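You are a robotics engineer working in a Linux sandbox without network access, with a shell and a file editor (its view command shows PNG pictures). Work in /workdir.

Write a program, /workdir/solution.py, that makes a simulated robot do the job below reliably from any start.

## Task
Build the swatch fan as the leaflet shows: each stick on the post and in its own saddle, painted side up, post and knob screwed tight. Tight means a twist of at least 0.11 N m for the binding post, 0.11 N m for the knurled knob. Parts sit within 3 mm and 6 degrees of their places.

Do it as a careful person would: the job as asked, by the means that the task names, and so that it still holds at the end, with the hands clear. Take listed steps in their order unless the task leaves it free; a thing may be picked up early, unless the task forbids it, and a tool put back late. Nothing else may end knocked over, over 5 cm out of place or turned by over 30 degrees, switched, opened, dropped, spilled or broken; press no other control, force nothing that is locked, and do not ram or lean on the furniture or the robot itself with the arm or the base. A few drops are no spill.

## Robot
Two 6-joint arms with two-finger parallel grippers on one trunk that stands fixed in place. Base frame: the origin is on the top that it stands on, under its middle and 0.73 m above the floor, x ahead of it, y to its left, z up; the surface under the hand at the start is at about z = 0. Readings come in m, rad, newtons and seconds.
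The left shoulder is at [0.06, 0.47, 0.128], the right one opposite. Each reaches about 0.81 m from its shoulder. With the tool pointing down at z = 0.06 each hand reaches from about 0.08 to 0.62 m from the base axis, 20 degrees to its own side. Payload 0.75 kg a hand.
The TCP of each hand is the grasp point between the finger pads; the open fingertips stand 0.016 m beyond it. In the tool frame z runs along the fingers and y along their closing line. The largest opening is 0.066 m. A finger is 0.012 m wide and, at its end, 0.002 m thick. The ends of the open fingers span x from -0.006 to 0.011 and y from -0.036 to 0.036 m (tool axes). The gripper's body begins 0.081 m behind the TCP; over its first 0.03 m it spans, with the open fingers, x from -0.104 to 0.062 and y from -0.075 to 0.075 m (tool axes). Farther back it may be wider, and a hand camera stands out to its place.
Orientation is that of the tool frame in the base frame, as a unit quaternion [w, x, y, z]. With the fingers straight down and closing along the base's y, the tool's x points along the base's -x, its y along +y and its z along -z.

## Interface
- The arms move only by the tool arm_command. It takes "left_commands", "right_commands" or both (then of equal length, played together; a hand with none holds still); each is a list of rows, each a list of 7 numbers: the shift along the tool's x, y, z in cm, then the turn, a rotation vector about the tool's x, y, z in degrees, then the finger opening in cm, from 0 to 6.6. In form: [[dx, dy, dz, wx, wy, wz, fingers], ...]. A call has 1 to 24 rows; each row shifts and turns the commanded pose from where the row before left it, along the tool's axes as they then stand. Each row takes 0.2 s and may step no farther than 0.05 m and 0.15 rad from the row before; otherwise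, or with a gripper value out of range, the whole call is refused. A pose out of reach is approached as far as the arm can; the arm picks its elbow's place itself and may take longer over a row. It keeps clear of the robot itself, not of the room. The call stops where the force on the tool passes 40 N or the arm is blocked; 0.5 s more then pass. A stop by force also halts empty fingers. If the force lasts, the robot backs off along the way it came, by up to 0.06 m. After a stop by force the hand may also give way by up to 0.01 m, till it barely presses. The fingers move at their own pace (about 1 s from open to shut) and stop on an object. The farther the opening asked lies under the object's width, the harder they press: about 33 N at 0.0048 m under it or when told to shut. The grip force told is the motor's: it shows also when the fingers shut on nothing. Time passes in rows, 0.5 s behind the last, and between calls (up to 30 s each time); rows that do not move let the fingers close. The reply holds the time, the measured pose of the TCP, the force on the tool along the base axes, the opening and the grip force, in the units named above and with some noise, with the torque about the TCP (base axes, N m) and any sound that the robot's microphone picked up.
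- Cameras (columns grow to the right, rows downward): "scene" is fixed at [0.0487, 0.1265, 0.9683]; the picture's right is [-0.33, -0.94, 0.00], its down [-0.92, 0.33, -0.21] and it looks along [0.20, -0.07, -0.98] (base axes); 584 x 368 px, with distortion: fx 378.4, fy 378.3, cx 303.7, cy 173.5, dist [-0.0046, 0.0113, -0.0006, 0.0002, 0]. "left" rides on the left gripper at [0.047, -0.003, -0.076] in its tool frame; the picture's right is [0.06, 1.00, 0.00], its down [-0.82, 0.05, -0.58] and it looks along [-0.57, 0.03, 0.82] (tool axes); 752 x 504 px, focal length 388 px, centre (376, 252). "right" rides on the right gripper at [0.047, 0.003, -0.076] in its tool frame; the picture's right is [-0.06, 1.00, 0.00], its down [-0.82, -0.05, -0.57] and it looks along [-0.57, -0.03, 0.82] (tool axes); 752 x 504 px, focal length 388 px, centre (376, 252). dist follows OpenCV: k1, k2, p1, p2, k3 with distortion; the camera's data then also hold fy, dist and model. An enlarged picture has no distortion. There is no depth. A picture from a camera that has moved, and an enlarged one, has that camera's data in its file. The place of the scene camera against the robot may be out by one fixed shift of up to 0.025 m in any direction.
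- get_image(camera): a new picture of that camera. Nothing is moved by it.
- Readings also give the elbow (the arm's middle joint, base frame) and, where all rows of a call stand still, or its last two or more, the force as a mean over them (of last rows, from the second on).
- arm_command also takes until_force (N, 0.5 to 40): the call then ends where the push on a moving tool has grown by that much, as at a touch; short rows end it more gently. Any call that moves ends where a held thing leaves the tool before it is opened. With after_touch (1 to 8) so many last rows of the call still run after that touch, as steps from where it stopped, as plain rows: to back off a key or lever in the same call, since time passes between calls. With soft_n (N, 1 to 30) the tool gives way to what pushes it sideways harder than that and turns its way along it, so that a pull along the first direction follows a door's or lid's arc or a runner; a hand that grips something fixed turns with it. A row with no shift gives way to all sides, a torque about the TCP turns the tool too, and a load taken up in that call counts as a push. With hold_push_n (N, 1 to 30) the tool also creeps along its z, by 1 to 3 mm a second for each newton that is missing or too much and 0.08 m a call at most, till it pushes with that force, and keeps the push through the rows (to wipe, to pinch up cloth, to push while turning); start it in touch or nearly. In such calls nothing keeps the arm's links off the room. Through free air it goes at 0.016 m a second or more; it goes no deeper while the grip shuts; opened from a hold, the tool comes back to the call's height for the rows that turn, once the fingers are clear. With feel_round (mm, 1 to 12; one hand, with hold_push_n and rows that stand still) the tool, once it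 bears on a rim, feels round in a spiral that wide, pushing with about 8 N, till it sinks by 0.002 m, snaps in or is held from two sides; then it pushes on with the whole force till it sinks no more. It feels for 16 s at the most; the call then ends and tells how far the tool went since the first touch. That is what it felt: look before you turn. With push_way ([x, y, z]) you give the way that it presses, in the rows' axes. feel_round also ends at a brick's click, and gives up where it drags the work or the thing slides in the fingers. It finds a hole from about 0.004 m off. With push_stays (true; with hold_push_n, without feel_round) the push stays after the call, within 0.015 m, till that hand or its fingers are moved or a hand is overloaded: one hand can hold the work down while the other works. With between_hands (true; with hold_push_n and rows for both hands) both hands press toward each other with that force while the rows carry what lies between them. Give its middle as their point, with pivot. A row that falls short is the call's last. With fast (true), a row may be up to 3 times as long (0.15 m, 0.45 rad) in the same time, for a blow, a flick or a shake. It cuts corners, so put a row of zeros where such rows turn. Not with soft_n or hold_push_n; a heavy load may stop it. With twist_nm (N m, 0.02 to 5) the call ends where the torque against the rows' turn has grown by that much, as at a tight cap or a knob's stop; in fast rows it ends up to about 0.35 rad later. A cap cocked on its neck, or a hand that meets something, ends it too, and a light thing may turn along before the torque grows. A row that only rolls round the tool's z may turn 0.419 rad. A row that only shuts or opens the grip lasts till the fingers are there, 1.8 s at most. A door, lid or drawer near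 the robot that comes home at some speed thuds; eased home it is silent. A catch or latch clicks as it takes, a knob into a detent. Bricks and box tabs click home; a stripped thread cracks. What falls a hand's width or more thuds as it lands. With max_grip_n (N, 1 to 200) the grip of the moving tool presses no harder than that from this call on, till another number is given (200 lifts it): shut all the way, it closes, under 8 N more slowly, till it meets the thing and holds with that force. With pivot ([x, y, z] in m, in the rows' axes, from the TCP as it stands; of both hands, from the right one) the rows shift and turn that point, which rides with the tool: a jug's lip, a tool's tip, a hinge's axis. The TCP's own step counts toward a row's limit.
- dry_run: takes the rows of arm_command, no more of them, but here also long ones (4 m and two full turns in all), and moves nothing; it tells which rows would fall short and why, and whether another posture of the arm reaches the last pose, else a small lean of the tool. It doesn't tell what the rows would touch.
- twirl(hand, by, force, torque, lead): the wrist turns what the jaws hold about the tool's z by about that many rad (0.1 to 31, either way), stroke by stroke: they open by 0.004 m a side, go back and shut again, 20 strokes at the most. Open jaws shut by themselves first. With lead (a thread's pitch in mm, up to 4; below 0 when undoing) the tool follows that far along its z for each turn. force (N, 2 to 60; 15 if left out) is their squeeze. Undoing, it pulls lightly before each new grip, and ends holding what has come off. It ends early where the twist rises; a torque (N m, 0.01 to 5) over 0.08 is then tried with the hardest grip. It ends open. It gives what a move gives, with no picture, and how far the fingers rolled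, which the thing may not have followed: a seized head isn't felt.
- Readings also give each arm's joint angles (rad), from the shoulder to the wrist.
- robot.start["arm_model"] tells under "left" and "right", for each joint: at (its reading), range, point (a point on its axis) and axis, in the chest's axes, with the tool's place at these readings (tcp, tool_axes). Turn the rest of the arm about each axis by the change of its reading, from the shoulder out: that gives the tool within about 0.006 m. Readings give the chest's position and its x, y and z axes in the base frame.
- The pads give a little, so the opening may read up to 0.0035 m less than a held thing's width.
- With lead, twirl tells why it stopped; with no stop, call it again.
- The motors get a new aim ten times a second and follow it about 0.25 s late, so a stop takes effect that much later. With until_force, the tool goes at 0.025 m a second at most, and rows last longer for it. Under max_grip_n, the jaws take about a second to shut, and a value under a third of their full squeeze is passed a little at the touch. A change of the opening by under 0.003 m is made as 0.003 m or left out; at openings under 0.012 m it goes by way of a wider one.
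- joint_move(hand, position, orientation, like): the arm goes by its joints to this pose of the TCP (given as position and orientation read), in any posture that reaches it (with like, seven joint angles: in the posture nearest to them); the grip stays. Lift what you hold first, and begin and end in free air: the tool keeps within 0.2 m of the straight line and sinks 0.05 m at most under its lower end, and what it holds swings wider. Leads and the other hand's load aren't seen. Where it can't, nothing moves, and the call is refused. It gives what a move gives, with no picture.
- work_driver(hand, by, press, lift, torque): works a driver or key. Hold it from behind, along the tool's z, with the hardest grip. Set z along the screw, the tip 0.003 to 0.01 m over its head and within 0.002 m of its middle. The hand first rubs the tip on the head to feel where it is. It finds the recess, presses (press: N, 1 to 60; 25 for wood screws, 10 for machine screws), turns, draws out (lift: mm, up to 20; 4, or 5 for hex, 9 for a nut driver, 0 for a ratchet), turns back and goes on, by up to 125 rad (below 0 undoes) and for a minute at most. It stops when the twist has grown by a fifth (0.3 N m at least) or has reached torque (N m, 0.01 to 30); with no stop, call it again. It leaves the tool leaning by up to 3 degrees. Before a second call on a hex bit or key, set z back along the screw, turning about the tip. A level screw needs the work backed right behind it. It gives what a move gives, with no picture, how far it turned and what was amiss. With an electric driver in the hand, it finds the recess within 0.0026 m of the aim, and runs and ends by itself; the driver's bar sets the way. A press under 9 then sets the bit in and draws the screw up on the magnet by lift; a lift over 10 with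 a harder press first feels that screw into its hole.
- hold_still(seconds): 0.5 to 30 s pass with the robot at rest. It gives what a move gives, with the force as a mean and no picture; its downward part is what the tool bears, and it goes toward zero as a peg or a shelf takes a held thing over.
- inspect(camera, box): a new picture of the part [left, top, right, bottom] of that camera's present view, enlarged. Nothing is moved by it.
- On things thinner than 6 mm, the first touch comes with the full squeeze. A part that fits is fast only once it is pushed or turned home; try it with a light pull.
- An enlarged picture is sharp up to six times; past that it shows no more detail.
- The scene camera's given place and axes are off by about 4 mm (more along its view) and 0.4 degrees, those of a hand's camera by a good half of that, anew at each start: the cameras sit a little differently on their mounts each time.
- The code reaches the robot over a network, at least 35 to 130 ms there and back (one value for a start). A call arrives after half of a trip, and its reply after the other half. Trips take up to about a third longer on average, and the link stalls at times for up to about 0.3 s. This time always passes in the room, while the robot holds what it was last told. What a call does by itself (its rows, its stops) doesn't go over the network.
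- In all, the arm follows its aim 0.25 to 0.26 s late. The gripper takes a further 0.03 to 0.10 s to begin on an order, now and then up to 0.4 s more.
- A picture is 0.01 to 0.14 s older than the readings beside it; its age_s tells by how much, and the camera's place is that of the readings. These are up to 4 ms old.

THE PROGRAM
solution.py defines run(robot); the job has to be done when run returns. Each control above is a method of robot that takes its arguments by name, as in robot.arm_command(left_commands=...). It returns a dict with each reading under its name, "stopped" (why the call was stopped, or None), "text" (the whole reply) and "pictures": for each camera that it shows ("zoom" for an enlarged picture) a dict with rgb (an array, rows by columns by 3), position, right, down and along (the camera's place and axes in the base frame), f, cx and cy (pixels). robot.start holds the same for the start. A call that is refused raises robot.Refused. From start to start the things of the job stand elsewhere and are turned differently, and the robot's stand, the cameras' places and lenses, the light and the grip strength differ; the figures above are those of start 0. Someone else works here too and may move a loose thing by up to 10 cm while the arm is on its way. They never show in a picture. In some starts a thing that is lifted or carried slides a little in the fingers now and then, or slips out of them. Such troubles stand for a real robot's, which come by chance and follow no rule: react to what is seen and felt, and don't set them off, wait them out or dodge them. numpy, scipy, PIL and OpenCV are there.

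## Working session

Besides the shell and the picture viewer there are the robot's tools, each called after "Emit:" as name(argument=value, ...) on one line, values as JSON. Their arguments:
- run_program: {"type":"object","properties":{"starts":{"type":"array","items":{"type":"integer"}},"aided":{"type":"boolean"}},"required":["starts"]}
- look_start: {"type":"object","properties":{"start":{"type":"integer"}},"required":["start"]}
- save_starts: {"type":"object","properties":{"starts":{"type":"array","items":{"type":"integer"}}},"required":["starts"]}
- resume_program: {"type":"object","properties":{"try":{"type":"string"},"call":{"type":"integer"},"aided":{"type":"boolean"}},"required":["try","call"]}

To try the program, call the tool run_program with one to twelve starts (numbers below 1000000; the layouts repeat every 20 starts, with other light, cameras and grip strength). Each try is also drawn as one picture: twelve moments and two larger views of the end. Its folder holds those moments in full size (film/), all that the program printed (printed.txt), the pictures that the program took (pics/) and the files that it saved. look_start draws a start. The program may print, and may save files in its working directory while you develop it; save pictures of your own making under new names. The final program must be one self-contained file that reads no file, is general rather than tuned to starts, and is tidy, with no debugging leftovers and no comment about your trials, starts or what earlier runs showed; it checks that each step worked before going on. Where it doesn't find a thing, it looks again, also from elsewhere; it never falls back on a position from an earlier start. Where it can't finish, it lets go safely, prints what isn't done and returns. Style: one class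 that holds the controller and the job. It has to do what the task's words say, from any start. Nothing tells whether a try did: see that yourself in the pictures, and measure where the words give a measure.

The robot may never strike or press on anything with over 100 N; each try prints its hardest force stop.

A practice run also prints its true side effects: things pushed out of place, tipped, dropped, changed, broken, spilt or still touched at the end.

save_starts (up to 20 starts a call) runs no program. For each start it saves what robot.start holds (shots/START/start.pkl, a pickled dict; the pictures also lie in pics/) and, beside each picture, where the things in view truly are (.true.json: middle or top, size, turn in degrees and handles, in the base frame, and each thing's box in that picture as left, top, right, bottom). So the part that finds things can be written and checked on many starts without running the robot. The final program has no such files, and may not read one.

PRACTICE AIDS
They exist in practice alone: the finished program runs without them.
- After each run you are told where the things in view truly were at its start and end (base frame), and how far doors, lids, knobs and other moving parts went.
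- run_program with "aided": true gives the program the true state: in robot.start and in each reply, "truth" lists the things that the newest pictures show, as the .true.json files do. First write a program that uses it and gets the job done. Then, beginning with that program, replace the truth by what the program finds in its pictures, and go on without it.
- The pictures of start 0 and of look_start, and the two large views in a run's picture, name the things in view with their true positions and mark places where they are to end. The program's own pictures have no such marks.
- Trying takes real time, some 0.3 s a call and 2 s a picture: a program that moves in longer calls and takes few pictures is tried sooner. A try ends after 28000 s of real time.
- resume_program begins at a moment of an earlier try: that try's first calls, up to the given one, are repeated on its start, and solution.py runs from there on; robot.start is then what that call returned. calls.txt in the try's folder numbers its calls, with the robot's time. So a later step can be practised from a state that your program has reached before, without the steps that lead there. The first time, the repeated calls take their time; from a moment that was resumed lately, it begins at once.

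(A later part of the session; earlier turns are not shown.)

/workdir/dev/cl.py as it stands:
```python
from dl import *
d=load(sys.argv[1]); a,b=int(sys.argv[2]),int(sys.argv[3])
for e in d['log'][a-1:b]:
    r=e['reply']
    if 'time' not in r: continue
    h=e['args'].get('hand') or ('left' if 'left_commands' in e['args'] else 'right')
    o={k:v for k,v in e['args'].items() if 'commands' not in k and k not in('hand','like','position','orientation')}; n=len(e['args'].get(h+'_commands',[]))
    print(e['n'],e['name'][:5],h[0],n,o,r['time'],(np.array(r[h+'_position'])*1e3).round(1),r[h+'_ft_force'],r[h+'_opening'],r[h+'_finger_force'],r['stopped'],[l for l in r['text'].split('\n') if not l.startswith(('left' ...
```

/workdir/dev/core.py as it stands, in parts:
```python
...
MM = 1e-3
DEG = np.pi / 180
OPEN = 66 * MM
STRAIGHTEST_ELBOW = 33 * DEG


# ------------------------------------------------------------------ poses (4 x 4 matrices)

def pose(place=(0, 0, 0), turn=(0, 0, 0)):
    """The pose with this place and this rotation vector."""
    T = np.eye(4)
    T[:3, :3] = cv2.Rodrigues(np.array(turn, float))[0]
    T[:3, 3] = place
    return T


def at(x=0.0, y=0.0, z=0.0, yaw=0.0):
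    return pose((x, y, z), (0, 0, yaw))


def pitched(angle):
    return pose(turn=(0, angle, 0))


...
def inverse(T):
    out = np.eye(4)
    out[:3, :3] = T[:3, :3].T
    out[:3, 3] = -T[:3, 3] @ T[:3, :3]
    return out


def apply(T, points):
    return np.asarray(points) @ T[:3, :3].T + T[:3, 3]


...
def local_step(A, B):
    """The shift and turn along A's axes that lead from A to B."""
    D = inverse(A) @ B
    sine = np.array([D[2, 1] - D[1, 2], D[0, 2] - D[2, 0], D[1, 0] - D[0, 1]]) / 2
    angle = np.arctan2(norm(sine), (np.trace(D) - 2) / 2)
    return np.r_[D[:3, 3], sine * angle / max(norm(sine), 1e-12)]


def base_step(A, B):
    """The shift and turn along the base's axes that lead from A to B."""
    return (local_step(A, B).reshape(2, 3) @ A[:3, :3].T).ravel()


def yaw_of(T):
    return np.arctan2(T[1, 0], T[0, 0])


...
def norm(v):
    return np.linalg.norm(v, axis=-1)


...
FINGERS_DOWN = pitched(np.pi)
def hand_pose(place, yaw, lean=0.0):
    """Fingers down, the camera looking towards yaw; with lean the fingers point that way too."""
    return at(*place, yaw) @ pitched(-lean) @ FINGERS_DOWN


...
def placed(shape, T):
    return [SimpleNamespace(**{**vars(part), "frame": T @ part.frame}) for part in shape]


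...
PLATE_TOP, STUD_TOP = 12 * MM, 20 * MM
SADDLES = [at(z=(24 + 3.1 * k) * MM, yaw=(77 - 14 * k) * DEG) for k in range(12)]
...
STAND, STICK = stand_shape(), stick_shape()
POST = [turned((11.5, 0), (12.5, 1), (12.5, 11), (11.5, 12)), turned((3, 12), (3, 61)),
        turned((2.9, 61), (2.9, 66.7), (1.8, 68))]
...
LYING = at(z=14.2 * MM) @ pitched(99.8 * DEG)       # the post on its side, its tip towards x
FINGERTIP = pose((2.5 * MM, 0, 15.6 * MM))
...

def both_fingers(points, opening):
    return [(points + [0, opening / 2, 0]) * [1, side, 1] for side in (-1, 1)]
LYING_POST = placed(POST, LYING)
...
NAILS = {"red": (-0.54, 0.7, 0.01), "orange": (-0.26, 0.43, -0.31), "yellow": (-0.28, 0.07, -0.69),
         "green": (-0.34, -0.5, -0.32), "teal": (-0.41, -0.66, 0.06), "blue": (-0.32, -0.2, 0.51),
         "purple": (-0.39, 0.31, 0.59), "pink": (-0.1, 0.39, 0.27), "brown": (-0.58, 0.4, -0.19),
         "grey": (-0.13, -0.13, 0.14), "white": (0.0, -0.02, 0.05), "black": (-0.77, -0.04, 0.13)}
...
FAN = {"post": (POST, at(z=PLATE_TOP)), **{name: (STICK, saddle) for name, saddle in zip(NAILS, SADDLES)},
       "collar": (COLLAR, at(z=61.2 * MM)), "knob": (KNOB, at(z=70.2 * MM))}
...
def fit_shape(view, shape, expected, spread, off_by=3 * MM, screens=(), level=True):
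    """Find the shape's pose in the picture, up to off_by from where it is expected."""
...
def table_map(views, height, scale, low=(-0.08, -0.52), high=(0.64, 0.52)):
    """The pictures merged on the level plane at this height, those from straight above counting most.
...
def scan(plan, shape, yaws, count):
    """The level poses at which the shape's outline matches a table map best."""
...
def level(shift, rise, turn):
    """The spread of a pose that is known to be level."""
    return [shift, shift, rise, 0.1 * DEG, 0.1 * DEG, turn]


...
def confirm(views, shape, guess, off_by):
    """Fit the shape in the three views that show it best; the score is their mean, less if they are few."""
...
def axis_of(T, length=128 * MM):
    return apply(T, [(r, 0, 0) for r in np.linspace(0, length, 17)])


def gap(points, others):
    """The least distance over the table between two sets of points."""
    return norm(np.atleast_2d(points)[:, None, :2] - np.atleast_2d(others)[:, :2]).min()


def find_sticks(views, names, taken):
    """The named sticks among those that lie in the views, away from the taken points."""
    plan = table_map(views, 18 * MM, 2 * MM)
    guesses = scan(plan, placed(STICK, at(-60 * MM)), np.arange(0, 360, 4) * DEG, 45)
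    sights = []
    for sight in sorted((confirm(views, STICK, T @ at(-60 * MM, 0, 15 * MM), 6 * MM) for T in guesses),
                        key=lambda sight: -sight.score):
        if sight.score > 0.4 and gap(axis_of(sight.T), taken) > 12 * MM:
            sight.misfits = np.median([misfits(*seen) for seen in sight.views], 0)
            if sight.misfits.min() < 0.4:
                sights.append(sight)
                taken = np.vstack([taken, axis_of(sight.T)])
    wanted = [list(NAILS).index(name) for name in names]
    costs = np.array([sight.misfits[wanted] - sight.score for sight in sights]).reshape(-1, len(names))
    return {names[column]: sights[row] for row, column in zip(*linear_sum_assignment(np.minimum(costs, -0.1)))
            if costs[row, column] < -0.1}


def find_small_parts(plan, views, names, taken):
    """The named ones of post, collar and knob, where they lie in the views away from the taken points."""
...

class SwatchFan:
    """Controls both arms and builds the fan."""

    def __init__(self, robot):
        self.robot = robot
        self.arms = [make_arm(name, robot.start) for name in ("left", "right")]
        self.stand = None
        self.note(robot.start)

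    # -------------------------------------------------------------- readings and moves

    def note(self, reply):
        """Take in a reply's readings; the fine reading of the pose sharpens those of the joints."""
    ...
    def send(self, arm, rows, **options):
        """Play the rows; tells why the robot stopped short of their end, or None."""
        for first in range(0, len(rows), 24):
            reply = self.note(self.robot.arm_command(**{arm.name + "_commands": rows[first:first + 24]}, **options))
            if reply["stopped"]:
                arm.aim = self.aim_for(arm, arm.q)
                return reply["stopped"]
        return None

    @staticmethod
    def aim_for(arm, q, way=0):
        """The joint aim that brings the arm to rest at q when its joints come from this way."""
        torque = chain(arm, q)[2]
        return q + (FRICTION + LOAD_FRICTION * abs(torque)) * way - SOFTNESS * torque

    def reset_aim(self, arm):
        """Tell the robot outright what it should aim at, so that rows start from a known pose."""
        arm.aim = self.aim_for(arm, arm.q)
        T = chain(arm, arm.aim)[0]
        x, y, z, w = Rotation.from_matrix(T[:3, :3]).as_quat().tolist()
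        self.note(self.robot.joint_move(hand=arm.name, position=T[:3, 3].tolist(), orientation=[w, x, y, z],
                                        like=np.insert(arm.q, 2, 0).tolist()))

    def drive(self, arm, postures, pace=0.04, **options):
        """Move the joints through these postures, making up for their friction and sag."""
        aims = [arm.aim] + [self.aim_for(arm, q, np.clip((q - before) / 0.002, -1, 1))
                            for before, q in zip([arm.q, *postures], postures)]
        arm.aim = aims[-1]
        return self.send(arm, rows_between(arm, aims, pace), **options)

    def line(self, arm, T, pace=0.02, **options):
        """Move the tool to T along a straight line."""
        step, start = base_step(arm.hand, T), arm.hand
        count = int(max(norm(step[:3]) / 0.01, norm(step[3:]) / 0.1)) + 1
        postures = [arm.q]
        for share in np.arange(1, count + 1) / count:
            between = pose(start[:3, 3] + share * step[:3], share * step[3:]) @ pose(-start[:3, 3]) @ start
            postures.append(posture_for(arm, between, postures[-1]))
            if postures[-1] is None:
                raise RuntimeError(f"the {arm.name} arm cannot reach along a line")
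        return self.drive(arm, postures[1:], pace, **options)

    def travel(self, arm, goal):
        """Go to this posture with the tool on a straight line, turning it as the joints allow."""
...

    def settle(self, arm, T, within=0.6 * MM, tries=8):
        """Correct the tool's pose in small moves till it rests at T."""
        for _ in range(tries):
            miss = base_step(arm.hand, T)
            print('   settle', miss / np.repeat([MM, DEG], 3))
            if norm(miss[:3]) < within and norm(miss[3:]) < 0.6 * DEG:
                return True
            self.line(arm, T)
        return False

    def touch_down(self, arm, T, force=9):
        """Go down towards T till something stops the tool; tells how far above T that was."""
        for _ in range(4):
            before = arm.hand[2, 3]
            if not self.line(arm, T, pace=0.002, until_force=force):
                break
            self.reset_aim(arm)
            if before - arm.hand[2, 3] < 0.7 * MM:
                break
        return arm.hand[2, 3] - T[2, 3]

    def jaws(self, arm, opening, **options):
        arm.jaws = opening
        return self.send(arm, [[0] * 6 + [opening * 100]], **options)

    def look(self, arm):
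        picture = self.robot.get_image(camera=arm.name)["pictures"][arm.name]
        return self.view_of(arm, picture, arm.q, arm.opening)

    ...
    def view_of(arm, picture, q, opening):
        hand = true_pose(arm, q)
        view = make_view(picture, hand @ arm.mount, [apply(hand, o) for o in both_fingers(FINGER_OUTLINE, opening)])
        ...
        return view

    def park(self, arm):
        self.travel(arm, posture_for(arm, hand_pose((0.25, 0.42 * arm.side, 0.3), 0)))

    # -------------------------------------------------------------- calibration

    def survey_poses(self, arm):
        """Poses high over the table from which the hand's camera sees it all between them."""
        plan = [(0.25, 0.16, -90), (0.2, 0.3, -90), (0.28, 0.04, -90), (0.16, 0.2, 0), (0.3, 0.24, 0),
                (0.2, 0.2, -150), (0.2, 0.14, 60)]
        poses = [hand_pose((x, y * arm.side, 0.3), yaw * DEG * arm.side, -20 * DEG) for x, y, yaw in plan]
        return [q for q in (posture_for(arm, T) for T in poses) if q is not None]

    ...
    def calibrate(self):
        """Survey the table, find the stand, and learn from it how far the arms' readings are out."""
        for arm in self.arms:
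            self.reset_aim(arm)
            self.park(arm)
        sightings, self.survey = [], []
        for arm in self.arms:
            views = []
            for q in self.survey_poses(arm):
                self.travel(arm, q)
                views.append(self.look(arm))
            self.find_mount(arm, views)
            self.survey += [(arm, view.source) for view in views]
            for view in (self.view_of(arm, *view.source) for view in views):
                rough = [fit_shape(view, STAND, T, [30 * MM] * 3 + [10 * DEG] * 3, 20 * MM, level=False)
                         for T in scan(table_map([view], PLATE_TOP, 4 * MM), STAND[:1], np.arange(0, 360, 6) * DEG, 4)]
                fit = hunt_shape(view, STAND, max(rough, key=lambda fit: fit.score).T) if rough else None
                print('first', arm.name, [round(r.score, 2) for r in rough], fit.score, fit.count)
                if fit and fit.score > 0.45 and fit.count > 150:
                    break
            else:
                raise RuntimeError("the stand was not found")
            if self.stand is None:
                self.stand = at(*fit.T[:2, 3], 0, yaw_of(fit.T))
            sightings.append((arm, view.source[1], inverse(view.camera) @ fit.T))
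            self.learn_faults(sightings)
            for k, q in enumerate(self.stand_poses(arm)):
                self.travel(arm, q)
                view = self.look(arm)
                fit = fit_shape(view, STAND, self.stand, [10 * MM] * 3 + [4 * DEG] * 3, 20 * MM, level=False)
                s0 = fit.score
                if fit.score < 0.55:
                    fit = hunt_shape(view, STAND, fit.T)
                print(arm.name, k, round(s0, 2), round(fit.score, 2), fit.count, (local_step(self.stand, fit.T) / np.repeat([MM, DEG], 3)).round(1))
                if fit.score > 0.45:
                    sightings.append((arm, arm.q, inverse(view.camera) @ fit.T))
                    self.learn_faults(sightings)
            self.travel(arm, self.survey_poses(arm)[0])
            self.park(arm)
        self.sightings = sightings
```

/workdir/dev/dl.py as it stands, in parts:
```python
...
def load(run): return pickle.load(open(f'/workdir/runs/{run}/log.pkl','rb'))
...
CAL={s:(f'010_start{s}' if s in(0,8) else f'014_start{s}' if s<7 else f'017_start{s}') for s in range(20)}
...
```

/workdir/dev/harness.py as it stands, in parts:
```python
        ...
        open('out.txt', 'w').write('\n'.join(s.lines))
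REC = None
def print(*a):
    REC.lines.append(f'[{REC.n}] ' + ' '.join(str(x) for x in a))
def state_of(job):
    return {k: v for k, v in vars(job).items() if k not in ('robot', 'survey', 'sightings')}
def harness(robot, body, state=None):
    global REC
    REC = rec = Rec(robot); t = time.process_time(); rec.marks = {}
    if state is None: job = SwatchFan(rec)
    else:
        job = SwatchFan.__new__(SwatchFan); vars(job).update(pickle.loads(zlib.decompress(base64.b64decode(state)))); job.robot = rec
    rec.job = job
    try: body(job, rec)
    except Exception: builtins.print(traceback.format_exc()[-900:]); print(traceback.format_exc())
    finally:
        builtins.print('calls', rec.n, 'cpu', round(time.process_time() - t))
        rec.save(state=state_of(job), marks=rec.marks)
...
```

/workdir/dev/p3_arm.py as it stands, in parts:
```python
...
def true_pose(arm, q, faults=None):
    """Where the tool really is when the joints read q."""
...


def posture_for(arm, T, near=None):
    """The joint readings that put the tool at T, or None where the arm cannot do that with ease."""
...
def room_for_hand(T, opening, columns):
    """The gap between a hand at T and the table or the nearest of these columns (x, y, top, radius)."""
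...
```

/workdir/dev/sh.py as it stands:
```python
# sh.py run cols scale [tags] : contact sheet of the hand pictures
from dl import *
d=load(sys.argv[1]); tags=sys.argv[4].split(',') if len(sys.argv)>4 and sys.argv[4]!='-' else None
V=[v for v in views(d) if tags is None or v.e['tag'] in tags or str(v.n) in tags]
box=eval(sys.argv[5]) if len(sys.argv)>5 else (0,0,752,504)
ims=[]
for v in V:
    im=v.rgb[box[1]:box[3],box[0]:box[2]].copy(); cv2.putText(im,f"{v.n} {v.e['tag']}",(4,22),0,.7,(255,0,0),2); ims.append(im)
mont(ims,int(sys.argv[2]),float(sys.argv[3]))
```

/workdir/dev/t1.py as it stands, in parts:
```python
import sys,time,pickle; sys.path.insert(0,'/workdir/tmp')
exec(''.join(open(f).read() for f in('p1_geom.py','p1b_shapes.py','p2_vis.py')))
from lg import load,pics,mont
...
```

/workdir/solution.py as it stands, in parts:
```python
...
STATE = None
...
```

```bash
cd /workdir/dev && python - <<'E'
s=open('p4_job.py').read()
s=s.replace('''

class SwatchFan:''','''

class Setback(Exception):
    """A step did not work; the robot has to let go, look round and try again."""


class SwatchFan:''')
s=s.replace('''        self.stand = None
''','''        self.stand = None
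        self.loose, self.built = {}, []
        self.marks, self.clutter = np.zeros((0, 2)), np.zeros((0, 2))
        self.chance = np.random.default_rng(0)
''')
s=s.replace('''                arm.aim = self.aim_for(arm, arm.q)
                return reply["stopped"]
''','''                self.reset_aim(arm)
                if "until_force" not in options:
                    raise Setback(reply["stopped"])
                return reply["stopped"]
''')
s=s.replace('raise RuntimeError(f"the {arm.name} arm cannot reach along a line")','raise Setback(f"the {arm.name} arm cannot reach along a line")')
s=s.replace("            print('   settle', miss / np.repeat([MM, DEG], 3))\n","")
s=s.replace("""                break
            self.reset_aim(arm)
            if before""","""                break
            if before""")
s=s.replace("""        self.travel(arm, posture_for(arm, hand_pose((0.25, 0.42 * arm.side, 0.3), 0)))
""","""        home = hand_pose((0.25, 0.42 * arm.side, 0.3), 0)
        if norm(arm.hand[:3, 3] - home[:3, 3]) > 0.03:
            self.rise(arm)
            self.travel(arm, posture_for(arm, home))
""")
s=s.replace('''    def settle(self''','''    @staticmethod
    def above(arm, q, height=CLEAR_HEIGHT):
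        """The posture that has the tool as at q but up at this height, drawn in if it is out of reach there."""
        T = true_pose(arm, q)
        T[2, 3] = max(T[2, 3], height)
        inwards = np.r_[arm.points[0, :2] - T[:2, 3], 0]
        postures = (posture_for(arm, pose(share * inwards) @ T, q) for share in np.arange(0, 0.3, 0.02))
        return next((posture for posture in postures if posture is not None), q)

    def rise(self, arm):
        if arm.hand[2, 3] < CLEAR_HEIGHT - 0.01:
            self.travel(arm, self.above(arm, arm.q))

    def go(self, arm, T):
        """Bring the tool to T from above, with the other arm out of the way."""
        goal = posture_for(arm, T)
        if goal is None:
            raise Setback(f"the {arm.name} arm cannot reach the place")
        self.park(self.arms[arm is self.arms[0]])
        self.rise(arm)
        self.travel(arm, self.above(arm, goal))
        if T[2, 3] < CLEAR_HEIGHT:
            self.travel(arm, goal)
        if norm(arm.hand[:3, 3] - T[:3, 3]) > 0.012:
            raise Setback(f"the {arm.name} arm fell short")

    def settle(self''')
s=s.replace("(0.2, 0.2, -150), (0.2, 0.14, 60)]","(0.2, 0.2, -150), (0.2, 0.14, 60), (0.22, 0.29, 150)]")
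for l in ("                print('first'","                s0 = fit.score","                print(arm.name, k,"):
    i=s.index(l); j=s.index('\n',i); s=s[:j]+'  #D'+s[j:]
s=s.replace("sightings, self.survey = [], []","sightings, survey = [], []").replace("self.survey += [","survey += [")
s=s.replace("        self.sightings = sightings\n","        self.take_stock([self.view_of(arm, *source) for arm, source in survey])\n")
open('p4_job.py','w').write(s)
s=open('p1_geom.py').read()
s=s.replace("STRAIGHTEST_ELBOW = 33 * DEG\n","STRAIGHTEST_ELBOW = 33 * DEG\nCLEAR_HEIGHT = 0.125            # the tool crosses the table no lower than this\nHOVER = 50 * MM                 # a part is looked at from this far above its grip\n")
open('p1_geom.py','w').write(s)
E
cat > p5_build.py <<'E'

    # -------------------------------------------------------------- what is where

    def fan_shape(self):
        """The stand with all that has been built on it."""
        return STAND + [solid for name in self.built for solid in placed(*FAN[name])]

    def columns(self, without=None):
        """Upright cylinders (x, y, top, radius) round the robot's feet, the fan and the loose parts."""
        columns = [(0, 0, 1, 0.048), (*apply(self.stand, (0.02, 0, 0))[:2], PLATE_TOP, 0.05)]
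        columns += [(*arm.points[0, :2], *size) for arm in self.arms for size in ((0.05, 0.115), (0.25, 0.07))]
        columns += [(*apply(self.stand @ saddle, (0.078, 0, 0.007)), 0.01) for saddle in SADDLES]
        lying = {name: part.T for name, part in self.loose.items() if name != without}
        for name, T in {**lying, **{name: self.stand @ FAN[name][1] for name in self.built}}.items():
            if name in NAILS:
                columns += [(*point, 0.007) for point in axis_of(T @ at(z=5 * MM))]
            elif name == "post" and name in lying and self.loose[name].shape is LYING_POST:
                columns += [(*apply(T, (x * MM, 0, z * MM)), r * MM) for x, z, r in ((6, 26, 14), (35, 12, 10), (58, 8, 10))]
            else:
                columns.append((*apply(T, (0, 0, 0.068 if name == "post" else 0.014)), 0.013))
        return np.array(columns)

    def find_stand(self, views):
        """Check that the stand is where it was, and search for it if it is not."""
        sight = confirm(views, self.fan_shape(), self.stand, 8 * MM)
        if sight.score < 0.45:
            guesses = scan(table_map(views, PLATE_TOP, 4 * MM), STAND[:1], np.arange(0, 360, 6) * DEG, 8)
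            sight = max([sight] + [confirm(views, self.fan_shape(), T, 15 * MM) for T in guesses], key=lambda s: s.score)
        if sight.score > 0.4 and norm(local_step(self.stand, sight.T) * (1, 1, 0, 0, 0, 0.1)) > 4 * MM:
            self.stand = at(*sight.T[:2, 3], 0, yaw_of(sight.T))

    def take_stock(self, views):
        """Find the stand, the parts that are still loose, and whatever else takes up room on the table."""
        self.find_stand(views)
        wanted = [name for name in FAN if name not in self.built]
        self.loose = {}
        plan = table_map(views, 11 * MM, 2 * MM)
        self.loose = find_sticks(views, [name for name in wanted if name in NAILS], self.columns()[:, :3])
        self.loose.update(find_small_parts(plan, views, wanted, self.columns()[:, :3]))
        known = self.columns()
        self.marks = plan.points[::2, ::2, :2][plan.odd[::2, ::2] > 0.2]
        crowded = plan.points[::6, ::6, :2][cv2.GaussianBlur(plan.odd, (0, 0), 5)[::6, ::6] > 0.2]
        self.clutter = crowded[(norm(crowded[:, None] - known[:, :2]) - known[:, 3]).min(1) > 28 * MM]
        for part in self.loose.values():  #D
            part.views = []  #D
        print('stock', {n: (p.T[:3, 3] * 1e3).round().tolist() + [round(yaw_of(p.T) / DEG), round(float(p.score), 2)] for n, p in self.loose.items()})  #D

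    def survey(self, shift=(0, 0)):
        """Look over the whole table again."""
        views = []
        for arm in self.arms:
            self.park(self.arms[arm is self.arms[0]])
            self.rise(arm)
            for q in self.survey_poses(arm, shift):
                self.travel(arm, q)
                views.append(self.look(arm))
        self.take_stock(views)

    # -------------------------------------------------------------- choosing how to take a part

    def merit(self, arm, T, opening, columns):
        """How well the arm can work at T and just above it (larger is better), or None if it cannot."""
        room = room_for_hand(T, opening, columns)
        q = posture_for(arm, T) if room > 0 else None
        raised = None if q is None else posture_for(arm, at(z=HOVER) @ T, q)
        if raised is None:
            return None
        if len(self.clutter):
            room = min(room, 0.02 + room_for_hand(T, opening, np.c_[self.clutter, np.tile((0.12, 0), (len(self.clutter), 1))]))
        ease = np.array([raised[2] - STRAIGHTEST_ELBOW, abs(q[4]) - 15 * DEG, *np.minimum(q - arm.limits[:, 0], arm.limits[:, 1] - q)])
        return min(room / MM, 20) - np.maximum(12 - ease / DEG, 0).sum() - 0.5 * abs(q[5]) - self.chance.uniform(0, 1)

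    def best_of(self, arm, poses, grip, opening, columns):
        merits = [(self.merit(arm, T @ grip, opening, columns), k) for k, T in enumerate(poses)]
        merit, k = max([pair for pair in merits if pair[0] is not None], default=(-np.inf, 0))
        return merit, poses[k]

    def plan(self, name, grips, places, opening, round_part=False):
        """The best arm, grip (with its drawback) and place for moving this part, or None."""
        part, columns = self.loose[name], self.columns(without=name)
        sources = [part.T @ at(yaw=yaw * DEG) for yaw in (range(0, 360, 15) if round_part else [0])]
        best = SimpleNamespace(merit=-np.inf)
        for arm in self.arms:
            for drawback, grip in grips:
                taking, source = self.best_of(arm, sources, grip, opening, columns)
                if taking + 20 - drawback > best.merit:
                    putting, place = self.best_of(arm, places, grip, opening, columns[columns[:, 2] != self.post_top()])
                    if taking + putting - drawback > best.merit:
                        best = SimpleNamespace(merit=taking + putting - drawback, arm=arm, grip=grip, place=place,
                                               source=source, name=name, opening=opening)
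        print('plan', name, best.merit > -np.inf and (best.arm.name, round(best.merit, 1), 'lean', round(np.arccos(-best.grip[2, 2]) / DEG), 'place', (best.place[:3, 3] * 1e3).round(), round(yaw_of(best.place @ best.grip @ FINGERS_DOWN) / DEG), 'from', round(yaw_of(best.source @ best.grip @ FINGERS_DOWN) / DEG)))  #D
        return best if best.merit > -np.inf else None

    def post_top(self):
        return PLATE_TOP + 0.068

    def free_spots(self, name, room, count=6):
        """Places on the bare table, well apart, from which a part can be brought upright to the stand."""
        columns, spots = self.columns(without=name), []
        arms = [arm for arm in self.arms if posture_for(arm, self.stand @ hand_pose((0, 0, 0.11), 0)) is not None]
        grid = [apply(self.stand, (x, y, 0)) for x in np.arange(-0.16, 0.2, 0.015) for y in np.arange(-0.25, 0.26, 0.015)]
        gaps = [min(gap(point, self.marks), (norm(columns[:, :2] - point[:2]) - columns[:, 3]).min()) for point in grid]
        for k in np.argsort([norm(point - self.stand[:3, 3]) / 10 - min(g, room + 0.02) for point, g in zip(grid, gaps)]):
            apart = all(norm(grid[k] - T[:3, 3]) > 0.04 for T in spots)
            if len(spots) < count and apart and gaps[k] > room and any(
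                    posture_for(arm, hand_pose(grid[k] + (0, 0, 0.08), 0)) is not None for arm in arms):
                spots.append(pose(grid[k]))
        return spots

    # -------------------------------------------------------------- taking and putting down

    def locate(self, arm, name, T, off_by):
        """Look at a loose part that is expected at T, and give its pose."""
        shape = self.loose[name].shape
        view = self.look(arm)
        turns = (0, -6, 6, -12, 12) if shape is LYING_POST else (0,)
        fit = max((fit_shape(view, shape, T @ at(yaw=turn * DEG), level(5 * MM, 4 * MM, 4 * DEG), off_by) for turn in turns),
                  key=lambda fit: fit.score)
        print(' locate', name, round(fit.score, 2), fit.count, local_step(T, fit.T) / U6, fit.doubt / U6)  #D
        if fit.score < 0.4:
            raise Setback(f"the {name} is not where it was")
        return fit.T

    def take(self, plan, width, force):
        """Pick the part up as planned; gives its pose in the tool frame."""
        arm, name, T = plan.arm, plan.name, plan.source
        self.go(arm, at(z=HOVER) @ T @ plan.grip)
        T = self.locate(arm, name, T, 12 * MM)
        if name in NAILS:
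            self.jaws(arm, plan.opening)
            self.line(arm, at(z=12 * MM) @ T @ plan.grip)
        else:
            self.line(arm, at(z=20 * MM) @ T @ plan.grip)
            T = self.locate(arm, name, T, 3 * MM)
            self.jaws(arm, plan.opening)
        grip = T @ plan.grip
        if name not in NAILS:
            self.line(arm, at(z=7 * MM) @ grip)
            self.touch_down(arm, at(z=-9 * MM) @ grip)
            lift = lowest_corner(plan.grip) - lowest_corner(arm.hand) + 0 * MM
            grip[2, 3] = arm.hand[2, 3] + lowest_corner(plan.grip)
            print(' table at', round(lowest_corner(arm.hand) * 1e3, 1), 'seen', round(T[2, 3] * 1e3, 1))  #D
            T[2, 3] = lowest_corner(arm.hand)
        self.line(arm, grip, pace=0.01)
        self.settle(arm, grip, 1.0 * MM)
        self.jaws(arm, 0, max_grip_n=force)
        print(' gripped', name, arm.opening, arm.squeeze, base_step(grip, arm.hand) / U6)  #D
        if not width - 4 * MM < arm.opening < width + 2 * MM:
            raise Setback(f"the {name} is not between the fingers")
        held = inverse(arm.hand) @ T
        held[:3, 3] -= (0, apply(held, plan.grip[:3, 3])[1], 0)
        self.line(arm, at(z=25 * MM) @ arm.hand, pace=0.01)
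        return held

    def set_down(self, plan, held):
        """Put the held part on the table at the planned place and draw back."""
        arm = plan.arm
        grip = plan.place @ inverse(held)
        self.go(arm, at(z=15 * MM) @ grip)
        self.touch_down(arm, at(z=-8 * MM) @ grip)
        print(' set down', base_step(grip, arm.hand) / U6)  #D
        rest = arm.hand @ held
        self.jaws(arm, plan.opening)
        self.jaws(arm, 50 * MM)
        self.line(arm, at(z=0.02) @ arm.hand @ at(z=-0.03))
        self.rise(arm)
        self.jaws(arm, OPEN)
        return rest

    def stand_post_up(self):
        """Turn the lying post upright on a free spot, by gripping it with a lean and setting it down with another."""
        def grip(lean):
            T = hand_pose((45 * MM, 0, 0), 0, lean * DEG) @ inverse(FINGERTIP)
            return at(z=0.8 * MM - lowest_corner(T)) @ T

        upright = [spot @ at(z=1 * MM, yaw=yaw * DEG) @ pitched(6 * DEG) @ inverse(LYING)
                   for spot in self.free_spots("post", 28 * MM) for yaw in range(0, 360, 20)]
        plan = self.plan("post", [(0, grip(-35)), (3, grip(-28))], upright, 24 * MM)
        if plan and plan.merit > 15:
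            rest = self.set_down(plan, self.take(plan, 6 * MM, 30)) @ LYING
            self.loose["post"] = SimpleNamespace(shape=POST, T=at(*rest[:2, 3]))
            return
        raise Setback("no way to stand the post up")
E
cat >> p1b_shapes.py <<'E'
E
python - <<'E'
s=open('/workdir/dev/p1b_shapes.py').read()
s=s.replace('''def both_fingers''','''def lowest_corner(T):
    """How high the lowest corner of the fingertips is, with the tool at T."""
    return apply(T, MM * np.array([(-1.5, 0, 15.5), (8.5, 0, 15.6)]))[:, 2].min()


def both_fingers''')
open('/workdir/dev/p1b_shapes.py','w').write(s)
s=open('/workdir/dev/p4_job.py').read()
s=s.replace("def survey_poses(self, arm):","def survey_poses(self, arm, shift=(0, 0)):").replace("hand_pose((x, y * arm.side, 0.3), yaw","hand_pose((x + shift[0], (y + shift[1]) * arm.side, 0.3), yaw")
open('/workdir/dev/p4_job.py','w').write(s)
s=open('/workdir/dev/p2b_find.py').read()
s=s.replace('''    plan = table_map(views, 18 * MM, 2 * MM)
''','''    if not names:
        return {}
    plan = table_map(views, 18 * MM, 2 * MM)
''')
open('/workdir/dev/p2b_find.py','w').write(s)
s=open('/workdir/dev/harness.py').read()
s=s.replace("REC = None\n","REC = None\nU6 = np.repeat([MM, DEG], 3)\n")
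s=s.replace("""    return {k: v for k, v in vars(job).items() if k not in ('robot', 'survey', 'sightings')}
""","""    st = {k: v for k, v in vars(job).items() if k not in ('robot', 'survey', 'sightings')}
    if 'loose' in st: st['loose'] = {n: SimpleNamespace(T=p.T, shape='lying' if p.shape is LYING_POST else n) for n, p in st['loose'].items()}
    return st
def job_from(st, robot=None):
    job = SwatchFan.__new__(SwatchFan); vars(job).update(st); job.robot = robot
    job.loose = {n: SimpleNamespace(T=p.T, shape=LYING_POST if p.shape == 'lying' else FAN[n][0]) for n, p in job.loose.items()}
    return job
def mark(name):
    REC.marks[name] = (getattr(REC.job, 'calls0', 0) + REC.n, pickle.dumps(dict(state_of(REC.job), calls0=getattr(REC.job, 'calls0', 0) + REC.n)))
""")
s=s.replace("job = SwatchFan.__new__(SwatchFan); vars(job).update(pickle.loads(zlib.decompress(base64.b64decode(state)))); job.robot = rec","job = job_from(pickle.loads(zlib.decompress(base64.b64decode(state))), rec)")
s=s.replace("    REC.lines.append(","    if REC is None: return builtins.print(*a)\n    REC.lines.append(")
open('/workdir/dev/harness.py','w').write(s)
E
cat > mk.sh <<'E'
#!/bin/bash
cd /workdir/dev; cat p1_geom.py p1b_shapes.py p2_vis.py p2b_find.py p3_arm.py p4_job.py p5_build.py harness.py > core.py
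(cat core.py; if [ -n "$2" ]; then python st.py $2 $3; else echo "STATE = None"; fi; cat $1) > ../solution.py; python -c "compile(open('/workdir/solution.py').read(),'s','exec')"
E
./mk.sh e1.py
cat > t21.py <<'E'
# build resumable states (after calibration) for all layouts
from dl import *
import core,os
from multiprocessing import Pool
cv2.setNumThreads(1)
def one(s):
    d=load(CAL[s]); V=[v for v in views(d) if v.hand[2,3]>0.27 and v.n<75]
    n,st=(d['marks']['cal'][0],pickle.loads(d['marks']['cal'][1])) if 'cal' in d.get('marks',{}) else (len(d['log']),d['state'])
    job=SwatchFan(SimpleNamespace(start=d['start'])); job.stand=st['stand']
    for a,b in zip(job.arms,st['arms']): vars(a).update(vars(b))
    core.print=lambda *a:None
    job.take_stock(V); job.calls0=n
    os.makedirs(f'/workdir/runs/cal{s}',exist_ok=True); pickle.dump(dict(marks={'cal':(n,pickle.dumps(state_of(job)))}),open(f'/workdir/runs/cal{s}/log.pkl','wb'))
    return s,CAL[s],n,len(job.loose),len(job.marks),len(job.clutter)
if __name__=='__main__':
    for l in Pool(2).map(one,range(20)): print(l)
E
python t21.py
```

```text
(0, '010_start0', 72, 15, 13240, 960)
(1, '014_start1', 72, 15, 12136, 817)
(2, '014_start2', 71, 15, 12353, 839)
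(3, '014_start3', 71, 15, 14089, 1104)
(4, '014_start4', 73, 15, 13634, 982)
(5, '014_start5', 71, 15, 12596, 825)
(6, '014_start6', 73, 15, 13212, 912)
(7, '017_start7', 74, 15, 14572, 1060)
(8, '010_start8', 73, 15, 11622, 792)
(9, '017_start9', 72, 15, 13093, 921)
(10, '017_start10', 71, 15, 12595, 833)
(11, '017_start11', 73, 15, 13112, 958)
(12, '017_start12', 71, 15, 11667, 766)
(13, '017_start13', 72, 15, 12675, 822)
(14, '017_start14', 72, 15, 13537, 951)
(15, '017_start15', 74, 15, 13721, 941)
(16, '017_start16', 72, 15, 12416, 831)
(17, '017_start17', 72, 15, 13212, 973)
(18, '017_start18', 72, 15, 13751, 966)
(19, '017_start19', 72, 15, 13164, 1010)
```

```bash
cd /workdir/dev && cat >> dl.py <<'E'
def caljob(s): return job_from(pickle.loads(pickle.load(open(f'/workdir/runs/cal{s}/log.pkl','rb'))['marks']['cal'][1]))
E
cat > t22.py <<'E'
from dl import *
import core
from multiprocessing import Pool
cv2.setNumThreads(1)
def one(s):
    job=caljob(s); out=[]; core.print=lambda *a:out.append(' '.join(map(str,a))); t=time.time()
    job.take=lambda *a:1/0
    try: job.stand_post_up()
    except (ZeroDivisionError,Setback): pass
    return f'{s} {out} {len(job.free_spots("post",0.028))} {time.time()-t:.0f}s'
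if __name__=='__main__':
    for l in Pool(2).map(one,range(20)): print(l)
E
python t22.py
```

```text
0 ["plan post ('left', np.float64(38.8), 'lean', 35, 'place', array([136.,  27.,   2.]), -80, 'from', -15)"] 6 1s
1 ['plan post False'] 6 0s
2 ['plan post False'] 6 1s
3 ["plan post ('left', np.float64(15.8), 'lean', 35, 'place', array([129.,  76.,   2.]), -80, 'from', 35)"] 6 1s
4 ["plan post ('left', np.float64(38.1), 'lean', 35, 'place', array([116.,  48.,   2.]), -80, 'from', -172)"] 6 1s
5 ["plan post ('left', np.float64(10.6), 'lean', 35, 'place', array([330., -72.,   2.]), -120, 'from', 39)"] 6 1s
6 ["plan post ('left', np.float64(35.6), 'lean', 28, 'place', array([113.,   6.,   2.]), -80, 'from', -120)"] 6 1s
7 ['plan post False'] 6 1s
8 ["plan post ('right', np.float64(22.5), 'lean', 28, 'place', array([159., 107.,   2.]), 80, 'from', -59)"] 6 1s
9 ["plan post ('left', np.float64(36.2), 'lean', 28, 'place', array([108.,   5.,   2.]), -80, 'from', 0)"] 6 1s
10 ['plan post False'] 6 1s
11 ["plan post ('left', np.float64(38.5), 'lean', 35, 'place', array([264., 127.,   2.]), -60, 'from', -154)"] 6 1s
12 ["plan post ('left', np.float64(36.0), 'lean', 35, 'place', array([326.,  66.,   2.]), -140, 'from', 27)"] 6 1s
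13 ["plan post ('left', np.float64(35.7), 'lean', 28, 'place', array([160., -43.,   2.]), -80, 'from', 33)"] 6 1s
14 ["plan post ('left', np.float64(22.9), 'lean', 35, 'place', array([122.,  70.,   2.]), -80, 'from', -2)"] 6 1s
15 ["plan post ('left', np.float64(14.8), 'lean', 28, 'place', array([332.,  75.,   2.]), -60, 'from', -4)"] 6 1s
16 ['plan post False'] 6 1s
17 ["plan post ('left', np.float64(9.1), 'lean', 28, 'place', array([97., 97.,  2.]), -80, 'from', -12)"] 6 1s
18 ["plan post ('left', np.float64(35.2), 'lean', 28, 'place', array([167., -32.,   2.]), -80, 'from', -124)"] 6 2s
19 ['plan post False'] 6 1s
```

```bash
cd /workdir/dev && cat > e6.py <<'E'
def body(job, rec):
    rec.tag='post'; job.stand_post_up(); mark('up')
    arm=job.arms[0]; P=job.loose['post'].T
    job.go(arm,hand_pose(P[:3,3]+(0,0,0.085),-1.0)); print(job.locate(arm,'post',P,0.012)[:3,3]*1e3)
def run(robot): harness(robot, body, STATE)
E
./mk.sh e6.py cal0 cal
```

```text
call 72
```

Emit:
resume_program(try="010_start0", call=72, aided=true)

```text
start 0: the program ran to its end; ended at 166 s after 29 calls; force stops 0; side effects: none; picture: runs/018_start0/film.png
truly, at the start (base frame, m): swatch stick middle [0.25, -0.166, 0.018], turned -74.0 degrees; swatch stick middle [0.35, 0.322, 0.018], turned 83.0 degrees; swatch stick middle [0.352, -0.139, 0.018], turned -74.0 degrees; swatch stick middle [0.245, 0.333, 0.018], turned 83.0 degrees; swatch stick middle [0.181, -0.184, 0.018], turned -76.0 degrees; swatch stick middle [0.384, 0.319, 0.018], turned 84.0 degrees; swatch stick middle [0.282, -0.157, 0.018], turned -76.0 degrees; swatch stick middle [0.279, 0.329, 0.018], turned 84.0 degrees; swatch stick middle [0.216, -0.175, 0.018], turned -75.0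 degrees; swatch stick middle [0.417, 0.316, 0.018], turned 85.0 degrees; swatch stick middle [0.313, 0.326, 0.018], turned 85.0 degrees; swatch stick middle [0.317, -0.148, 0.018], turned -75.0 degrees; spacer collar middle [0.435, 0.037, 0.005], turned -106.0 degrees; binding post middle [0.14, 0.286, 0.009], turned 63.0 degrees; knurled knob middle [0.415, 0.192, 0.007], turned 21.0 degrees; fan stand middle [0.275, 0.065, 0.032], turned -90.0 degrees
truly, at the end (base frame, m): swatch stick middle [0.25, -0.166, 0.018], turned -74.0 degrees; swatch stick middle [0.35, 0.322, 0.018], turned 83.0 degrees; swatch stick middle [0.352, -0.139, 0.018], turned -74.0 degrees; swatch stick middle [0.245, 0.333, 0.018], turned 83.0 degrees; swatch stick middle [0.181, -0.184, 0.018], turned -76.0 degrees; swatch stick middle [0.384, 0.319, 0.018], turned 84.0 degrees; swatch stick middle [0.282, -0.157, 0.018], turned -76.0 degrees; swatch stick middle [0.279, 0.329, 0.018], turned 84.0 degrees; swatch stick middle [0.216, -0.175, 0.018], turned -75.0 degrees; swatch stick middle [0.417, 0.316, 0.018], turned 85.0 degrees; swatch stick middle [0.313, 0.326, 0.018], turned 85.0 degrees; swatch stick middle [0.317, -0.148, 0.018], turned -75.0 degrees; spacer collar middle [0.435, 0.037, 0.005], turned -106.0 degrees; binding post middle [0.128, 0.037, 0.034], turned 56.0 degrees; knurled knob middle [0.415, 0.192, 0.007], turned 21.0 degrees; fan stand middle [0.275, 0.065, 0.032], turned -90.0 degrees
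calls 29 cpu 1
```

```bash
cd /workdir/dev && cat ../runs/018_start0/out.txt; echo; python cl.py 018_start0 1 40 | cut -c1-200; python sh.py 018_start0 3 0.6
```

```text
[0] plan post ('left', np.float64(38.8), 'lean', 35, 'place', array([136.,  27.,   2.]), -80, 'from', -15)
[3]  locate post 0.6 189 [ 3.26 -0.92  2.89  0.   -0.   -0.27] [0.31 0.34 0.89 0.1  0.1  0.5 ]
[5]  locate post 0.54 246 [ 0.57 -0.06  0.42 -0.    0.    0.21] [0.35 0.27 0.72 0.1  0.1  0.45]
[11]  table at 4.3 seen 3.3
[13]  gripped post 0.0049 32.7 [ 0.27 -0.09 -0.64  0.22  0.04  0.31]
[21]  set down [-0.76 -1.59 -0.44 -0.89 -0.22 -0.25]
[29]  locate post 0.54 202 [-1.12  0.14  2.54 -0.    0.   -0.22] [0.3  0.4  1.36 0.1  0.1  3.71]
[29] [131.43  38.61   2.54]
1 arm_c l 8 {} 129.8 [156.7 279.1 118.7] [1.4, 0.4, 2.9] 0.0661 0.0 None []
2 arm_c l 2 {} 130.8 [156.1 278.2  59. ] [0.6, -1.3, 3.2] 0.0661 0.0 None []
4 arm_c l 3 {} 132.4 [159.5 277.3  30.3] [1.1, -0.7, 3.1] 0.0661 0.2 None []
6 arm_c l 1 {} 134.1 [159.1 277.1  30.1] [0.1, -1.0, 3.5] 0.0236 0.1 None []
7 arm_c l 2 {} 135.1 [159.5 276.6  18. ] [0.7, -0.8, 2.9] 0.0236 0.1 None []
8 arm_c l 9 {'until_force': 9} 137.1 [159.7 276.7  11.4] [0.6, 0.4, -0.8] 0.0236 0.1 stopped in row 7 (left hand): the force on the tool changed by as much as was asked; the commanded pose now lies on
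9 joint l 0 {} 138.0 [159.7 276.7  11.4] [-1.8, 1.6, 0.8] 0.0236 0.1 None []
10 arm_c l 6 {'until_force': 9} 139.4 [159.9 277.2  11.5] [-2.7, 2.7, 0.8] 0.0236 0.0 stopped in row 4 (left hand): the force on the tool changed by as much as was asked; the commanded pose now lies o
11 joint l 0 {} 140.2 [160.1 277.   11.5] [-1.8, 2.6, -0.6] 0.0236 0.1 None []
12 arm_c l 1 {} 141.1 [160.  276.7  11.6] [3.5, -1.9, -5.0] 0.0236 0.1 None []
13 arm_c l 1 {'max_grip_n': 30} 142.3 [159.8 276.6  11.7] [3.4, -2.8, 0.2] 0.0049 32.7 None []
14 arm_c l 3 {} 143.5 [160.6 277.3  35.5] [0.0, 0.5, -5.9] 0.0049 32.9 None []
15 arm_c l 4 {} 144.9 [161.7 276.6 116.6] [0.9, 0.8, -5.3] 0.0049 33.1 None []
16 arm_c l 15 {} 148.5 [121.5  41.5 130.2] [1.5, -0.3, 3.5] 0.0049 33.2 None []
17 arm_c l 2 {} 149.5 [121.2  41.5  78.8] [-0.9, -1.8, 3.3] 0.0049 32.9 None []
18 arm_c l 12 {'until_force': 9} 152.7 [120.2  39.2  62.7] [-1.4, -0.7, -2.5] 0.0049 33.6 stopped in row 12 (left hand): the force on the tool changed by as much as was asked; the commanded pose now l
19 joint l 0 {} 153.5 [120.3  39.2  62.7] [0.7, -1.2, -3.3] 0.0049 32.6 None []
20 arm_c l 7 {'until_force': 9} 155.7 [120.4  39.2  62.6] [0.9, -2.5, -2.5] 0.0049 33.0 stopped in row 7 (left hand): the force on the tool changed by as much as was asked; the commanded pose now lies
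21 joint l 0 {} 156.5 [120.4  39.2  62.6] [1.5, -2.3, -2.0] 0.0049 32.6 None []
22 arm_c l 1 {} 157.5 [120.6  38.8  63.3] [0.3, -2.3, 0.8] 0.0239 0.1 None []
23 arm_c l 1 {} 158.7 [120.7  39.   63.1] [0.4, -0.3, -1.4] 0.0498 0.0 None []
24 arm_c l 5 {} 160.3 [117.2  63.3  97. ] [0.6, -7.2, -4.8] 0.0498 0.0 None []
25 arm_c l 1 {} 161.1 [117.8  64.  129. ] [0.2, 0.0, -6.0] 0.0498 0.1 None []
26 arm_c l 1 {} 162.1 [117.   64.2 130.4] [-1.6, -1.1, -5.4] 0.0657 0.0 None []
27 arm_c l 9 {} 164.7 [125.1  30.9 124.8] [-0.4, 9.7, -1.1] 0.0657 0.1 None []
28 arm_c l 2 {} 165.7 [124.6  31.4  86.3] [0.6, -0.5, 2.6] 0.0657 0.0 None []
```

View /workdir/tmp/m.png

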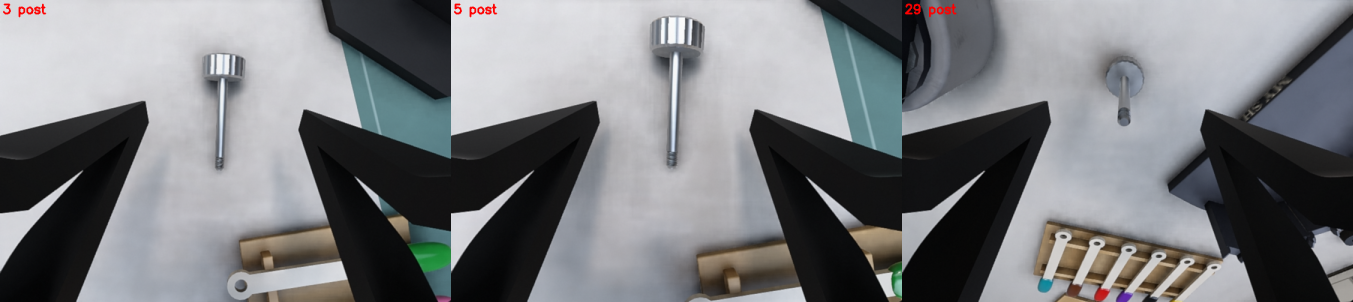

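```bash
cd /workdir/dev && cat >> p5_build.py <<'E'

    # -------------------------------------------------------------- building

    def sight(self, arm, name, stand, held, off_by):
        """Find both the fan and the held part in one picture; gives their poses, the part's in the tool frame."""
        view, shape = self.look(arm), FAN[name][0]
        part = fit_shape(view, shape, arm.hand @ held, [2 * MM, 0.7 * MM, 2 * MM, 2 * DEG, 4 * DEG, 1.5 * DEG], 4 * MM,
                         level=False)
        fan = fit_shape(view, self.fan_shape(), stand, [4 * MM] * 3 + [0.4 * DEG] * 2 + [2 * DEG], off_by,
                        screens=placed(shape, part.T))
        print(' sight', name, 'part', round(part.score, 2), part.count, local_step(arm.hand @ held, part.T) / U6, 'fan', round(fan.score, 2), fan.count, local_step(stand, fan.T) / U6)  #D
        REC.log[-1]['fits'] = [(name, part.T), (list(self.built), fan.T)]  #D
        if fan.score < 0.35:
            raise Setback("the stand is not where it was")
        if part.score < 0.3:
            raise Setback(f"the {name} has shifted in the fingers")
        return fan.T, inverse(arm.hand) @ part.T
E
cat > e7.py <<'E'
def body(job, rec):
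    rec.tag='post'
    grip=hand_pose((0,0,17.6*MM),0)
    places=[job.stand@at(z=0.02,yaw=y*DEG) for y in range(-90,91,15)]
    plan=job.plan('post',[(0,grip)],places,0.04,True); arm=plan.arm
    held=job.take(plan,25*MM,20)
    turn=inverse(job.stand)@plan.place; stand=job.stand
    job.go(arm,stand@at(z=0.012)@turn@inverse(held))
    stand,held=job.sight(arm,'post',stand,held,8*MM)
    for k in range(2):
        T=stand@at(z=0.003)@turn@inverse(held); job.line(arm,T); job.settle(arm,T)
        stand,held=job.sight(arm,'post',stand,held,3*MM); print('miss',local_step(stand@turn,arm.hand@held)/U6)
    job.touch_down(arm,stand@at(z=-0.010)@turn@inverse(held))
    stand,held=job.sight(arm,'post',stand,held,3*MM); print('miss',local_step(stand@turn,arm.hand@held)/U6)
    job.tmp=dict(stand=stand,held=held,arm=arm.name); mark('on')
    r=job.note(rec.twirl(hand=arm.name,by=6.3,lead=1.0,force=15,torque=0.16)); print(r['text'][:1500].split('truth')[0]); job.look(arm)
def run(robot): harness(robot, body, STATE)
E
./mk.sh e7.py 018_start0 up
```

```text
call 98
```

Emit:
resume_program(try="018_start0", call=98, aided=true)

```text
start 0: the program ran to its end; ended at 275 s after 38 calls; force stops 0; side effects: none; picture: runs/019_start0/film.png
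truly, at the start (base frame, m): swatch stick middle [0.25, -0.166, 0.018], turned -74.0 degrees; swatch stick middle [0.35, 0.322, 0.018], turned 83.0 degrees; swatch stick middle [0.352, -0.139, 0.018], turned -74.0 degrees; swatch stick middle [0.245, 0.333, 0.018], turned 83.0 degrees; swatch stick middle [0.181, -0.184, 0.018], turned -76.0 degrees; swatch stick middle [0.384, 0.319, 0.018], turned 84.0 degrees; swatch stick middle [0.282, -0.157, 0.018], turned -76.0 degrees; swatch stick middle [0.279, 0.329, 0.018], turned 84.0 degrees; swatch stick middle [0.216, -0.175, 0.018], turned -75.0 degrees; swatch stick middle [0.417, 0.316, 0.018], turned 85.0 degrees; swatch stick middle [0.313, 0.326, 0.018], turned 85.0 degrees; swatch stick middle [0.317, -0.148, 0.018], turned -75.0 degrees; spacer collar middle [0.435, 0.037, 0.005], turned -106.0 degrees; binding post middle [0.14, 0.286, 0.009], turned 63.0 degrees; knurled knob middle [0.415, 0.192, 0.007], turned 21.0 degrees; fan stand middle [0.275, 0.065, 0.032], turned -90.0 degrees
truly, at the end (base frame, m): swatch stick middle [0.25, -0.166, 0.018], turned -74.0 degrees; swatch stick middle [0.35, 0.322, 0.018], turned 83.0 degrees; swatch stick middle [0.352, -0.139, 0.018], turned -74.0 degrees; swatch stick middle [0.181, -0.184, 0.018], turned -76.0 degrees; swatch stick middle [0.384, 0.319, 0.018], turned 84.0 degrees; swatch stick middle [0.282, -0.157, 0.018], turned -76.0 degrees; swatch stick middle [0.279, 0.329, 0.018], turned 84.0 degrees; swatch stick middle [0.216, -0.175, 0.018], turned -75.0 degrees; swatch stick middle [0.417, 0.316, 0.018], turned 85.0 degrees; swatch stick middle [0.313, 0.326, 0.018], turned 85.0 degrees; swatch stick middle [0.317, -0.148, 0.018], turned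 -75.0 degrees; spacer collar middle [0.435, 0.037, 0.005], turned -106.0 degrees; binding post middle [0.245, 0.064, 0.049], turned -100.0 degrees; knurled knob middle [0.415, 0.192, 0.007], turned 21.0 degrees; fan stand middle [0.275, 0.064, 0.032], turned -90.0 degrees; stick rest middle [0.266, -0.159, 0.008], turned -75.0 degrees
calls 38 cpu 1
```

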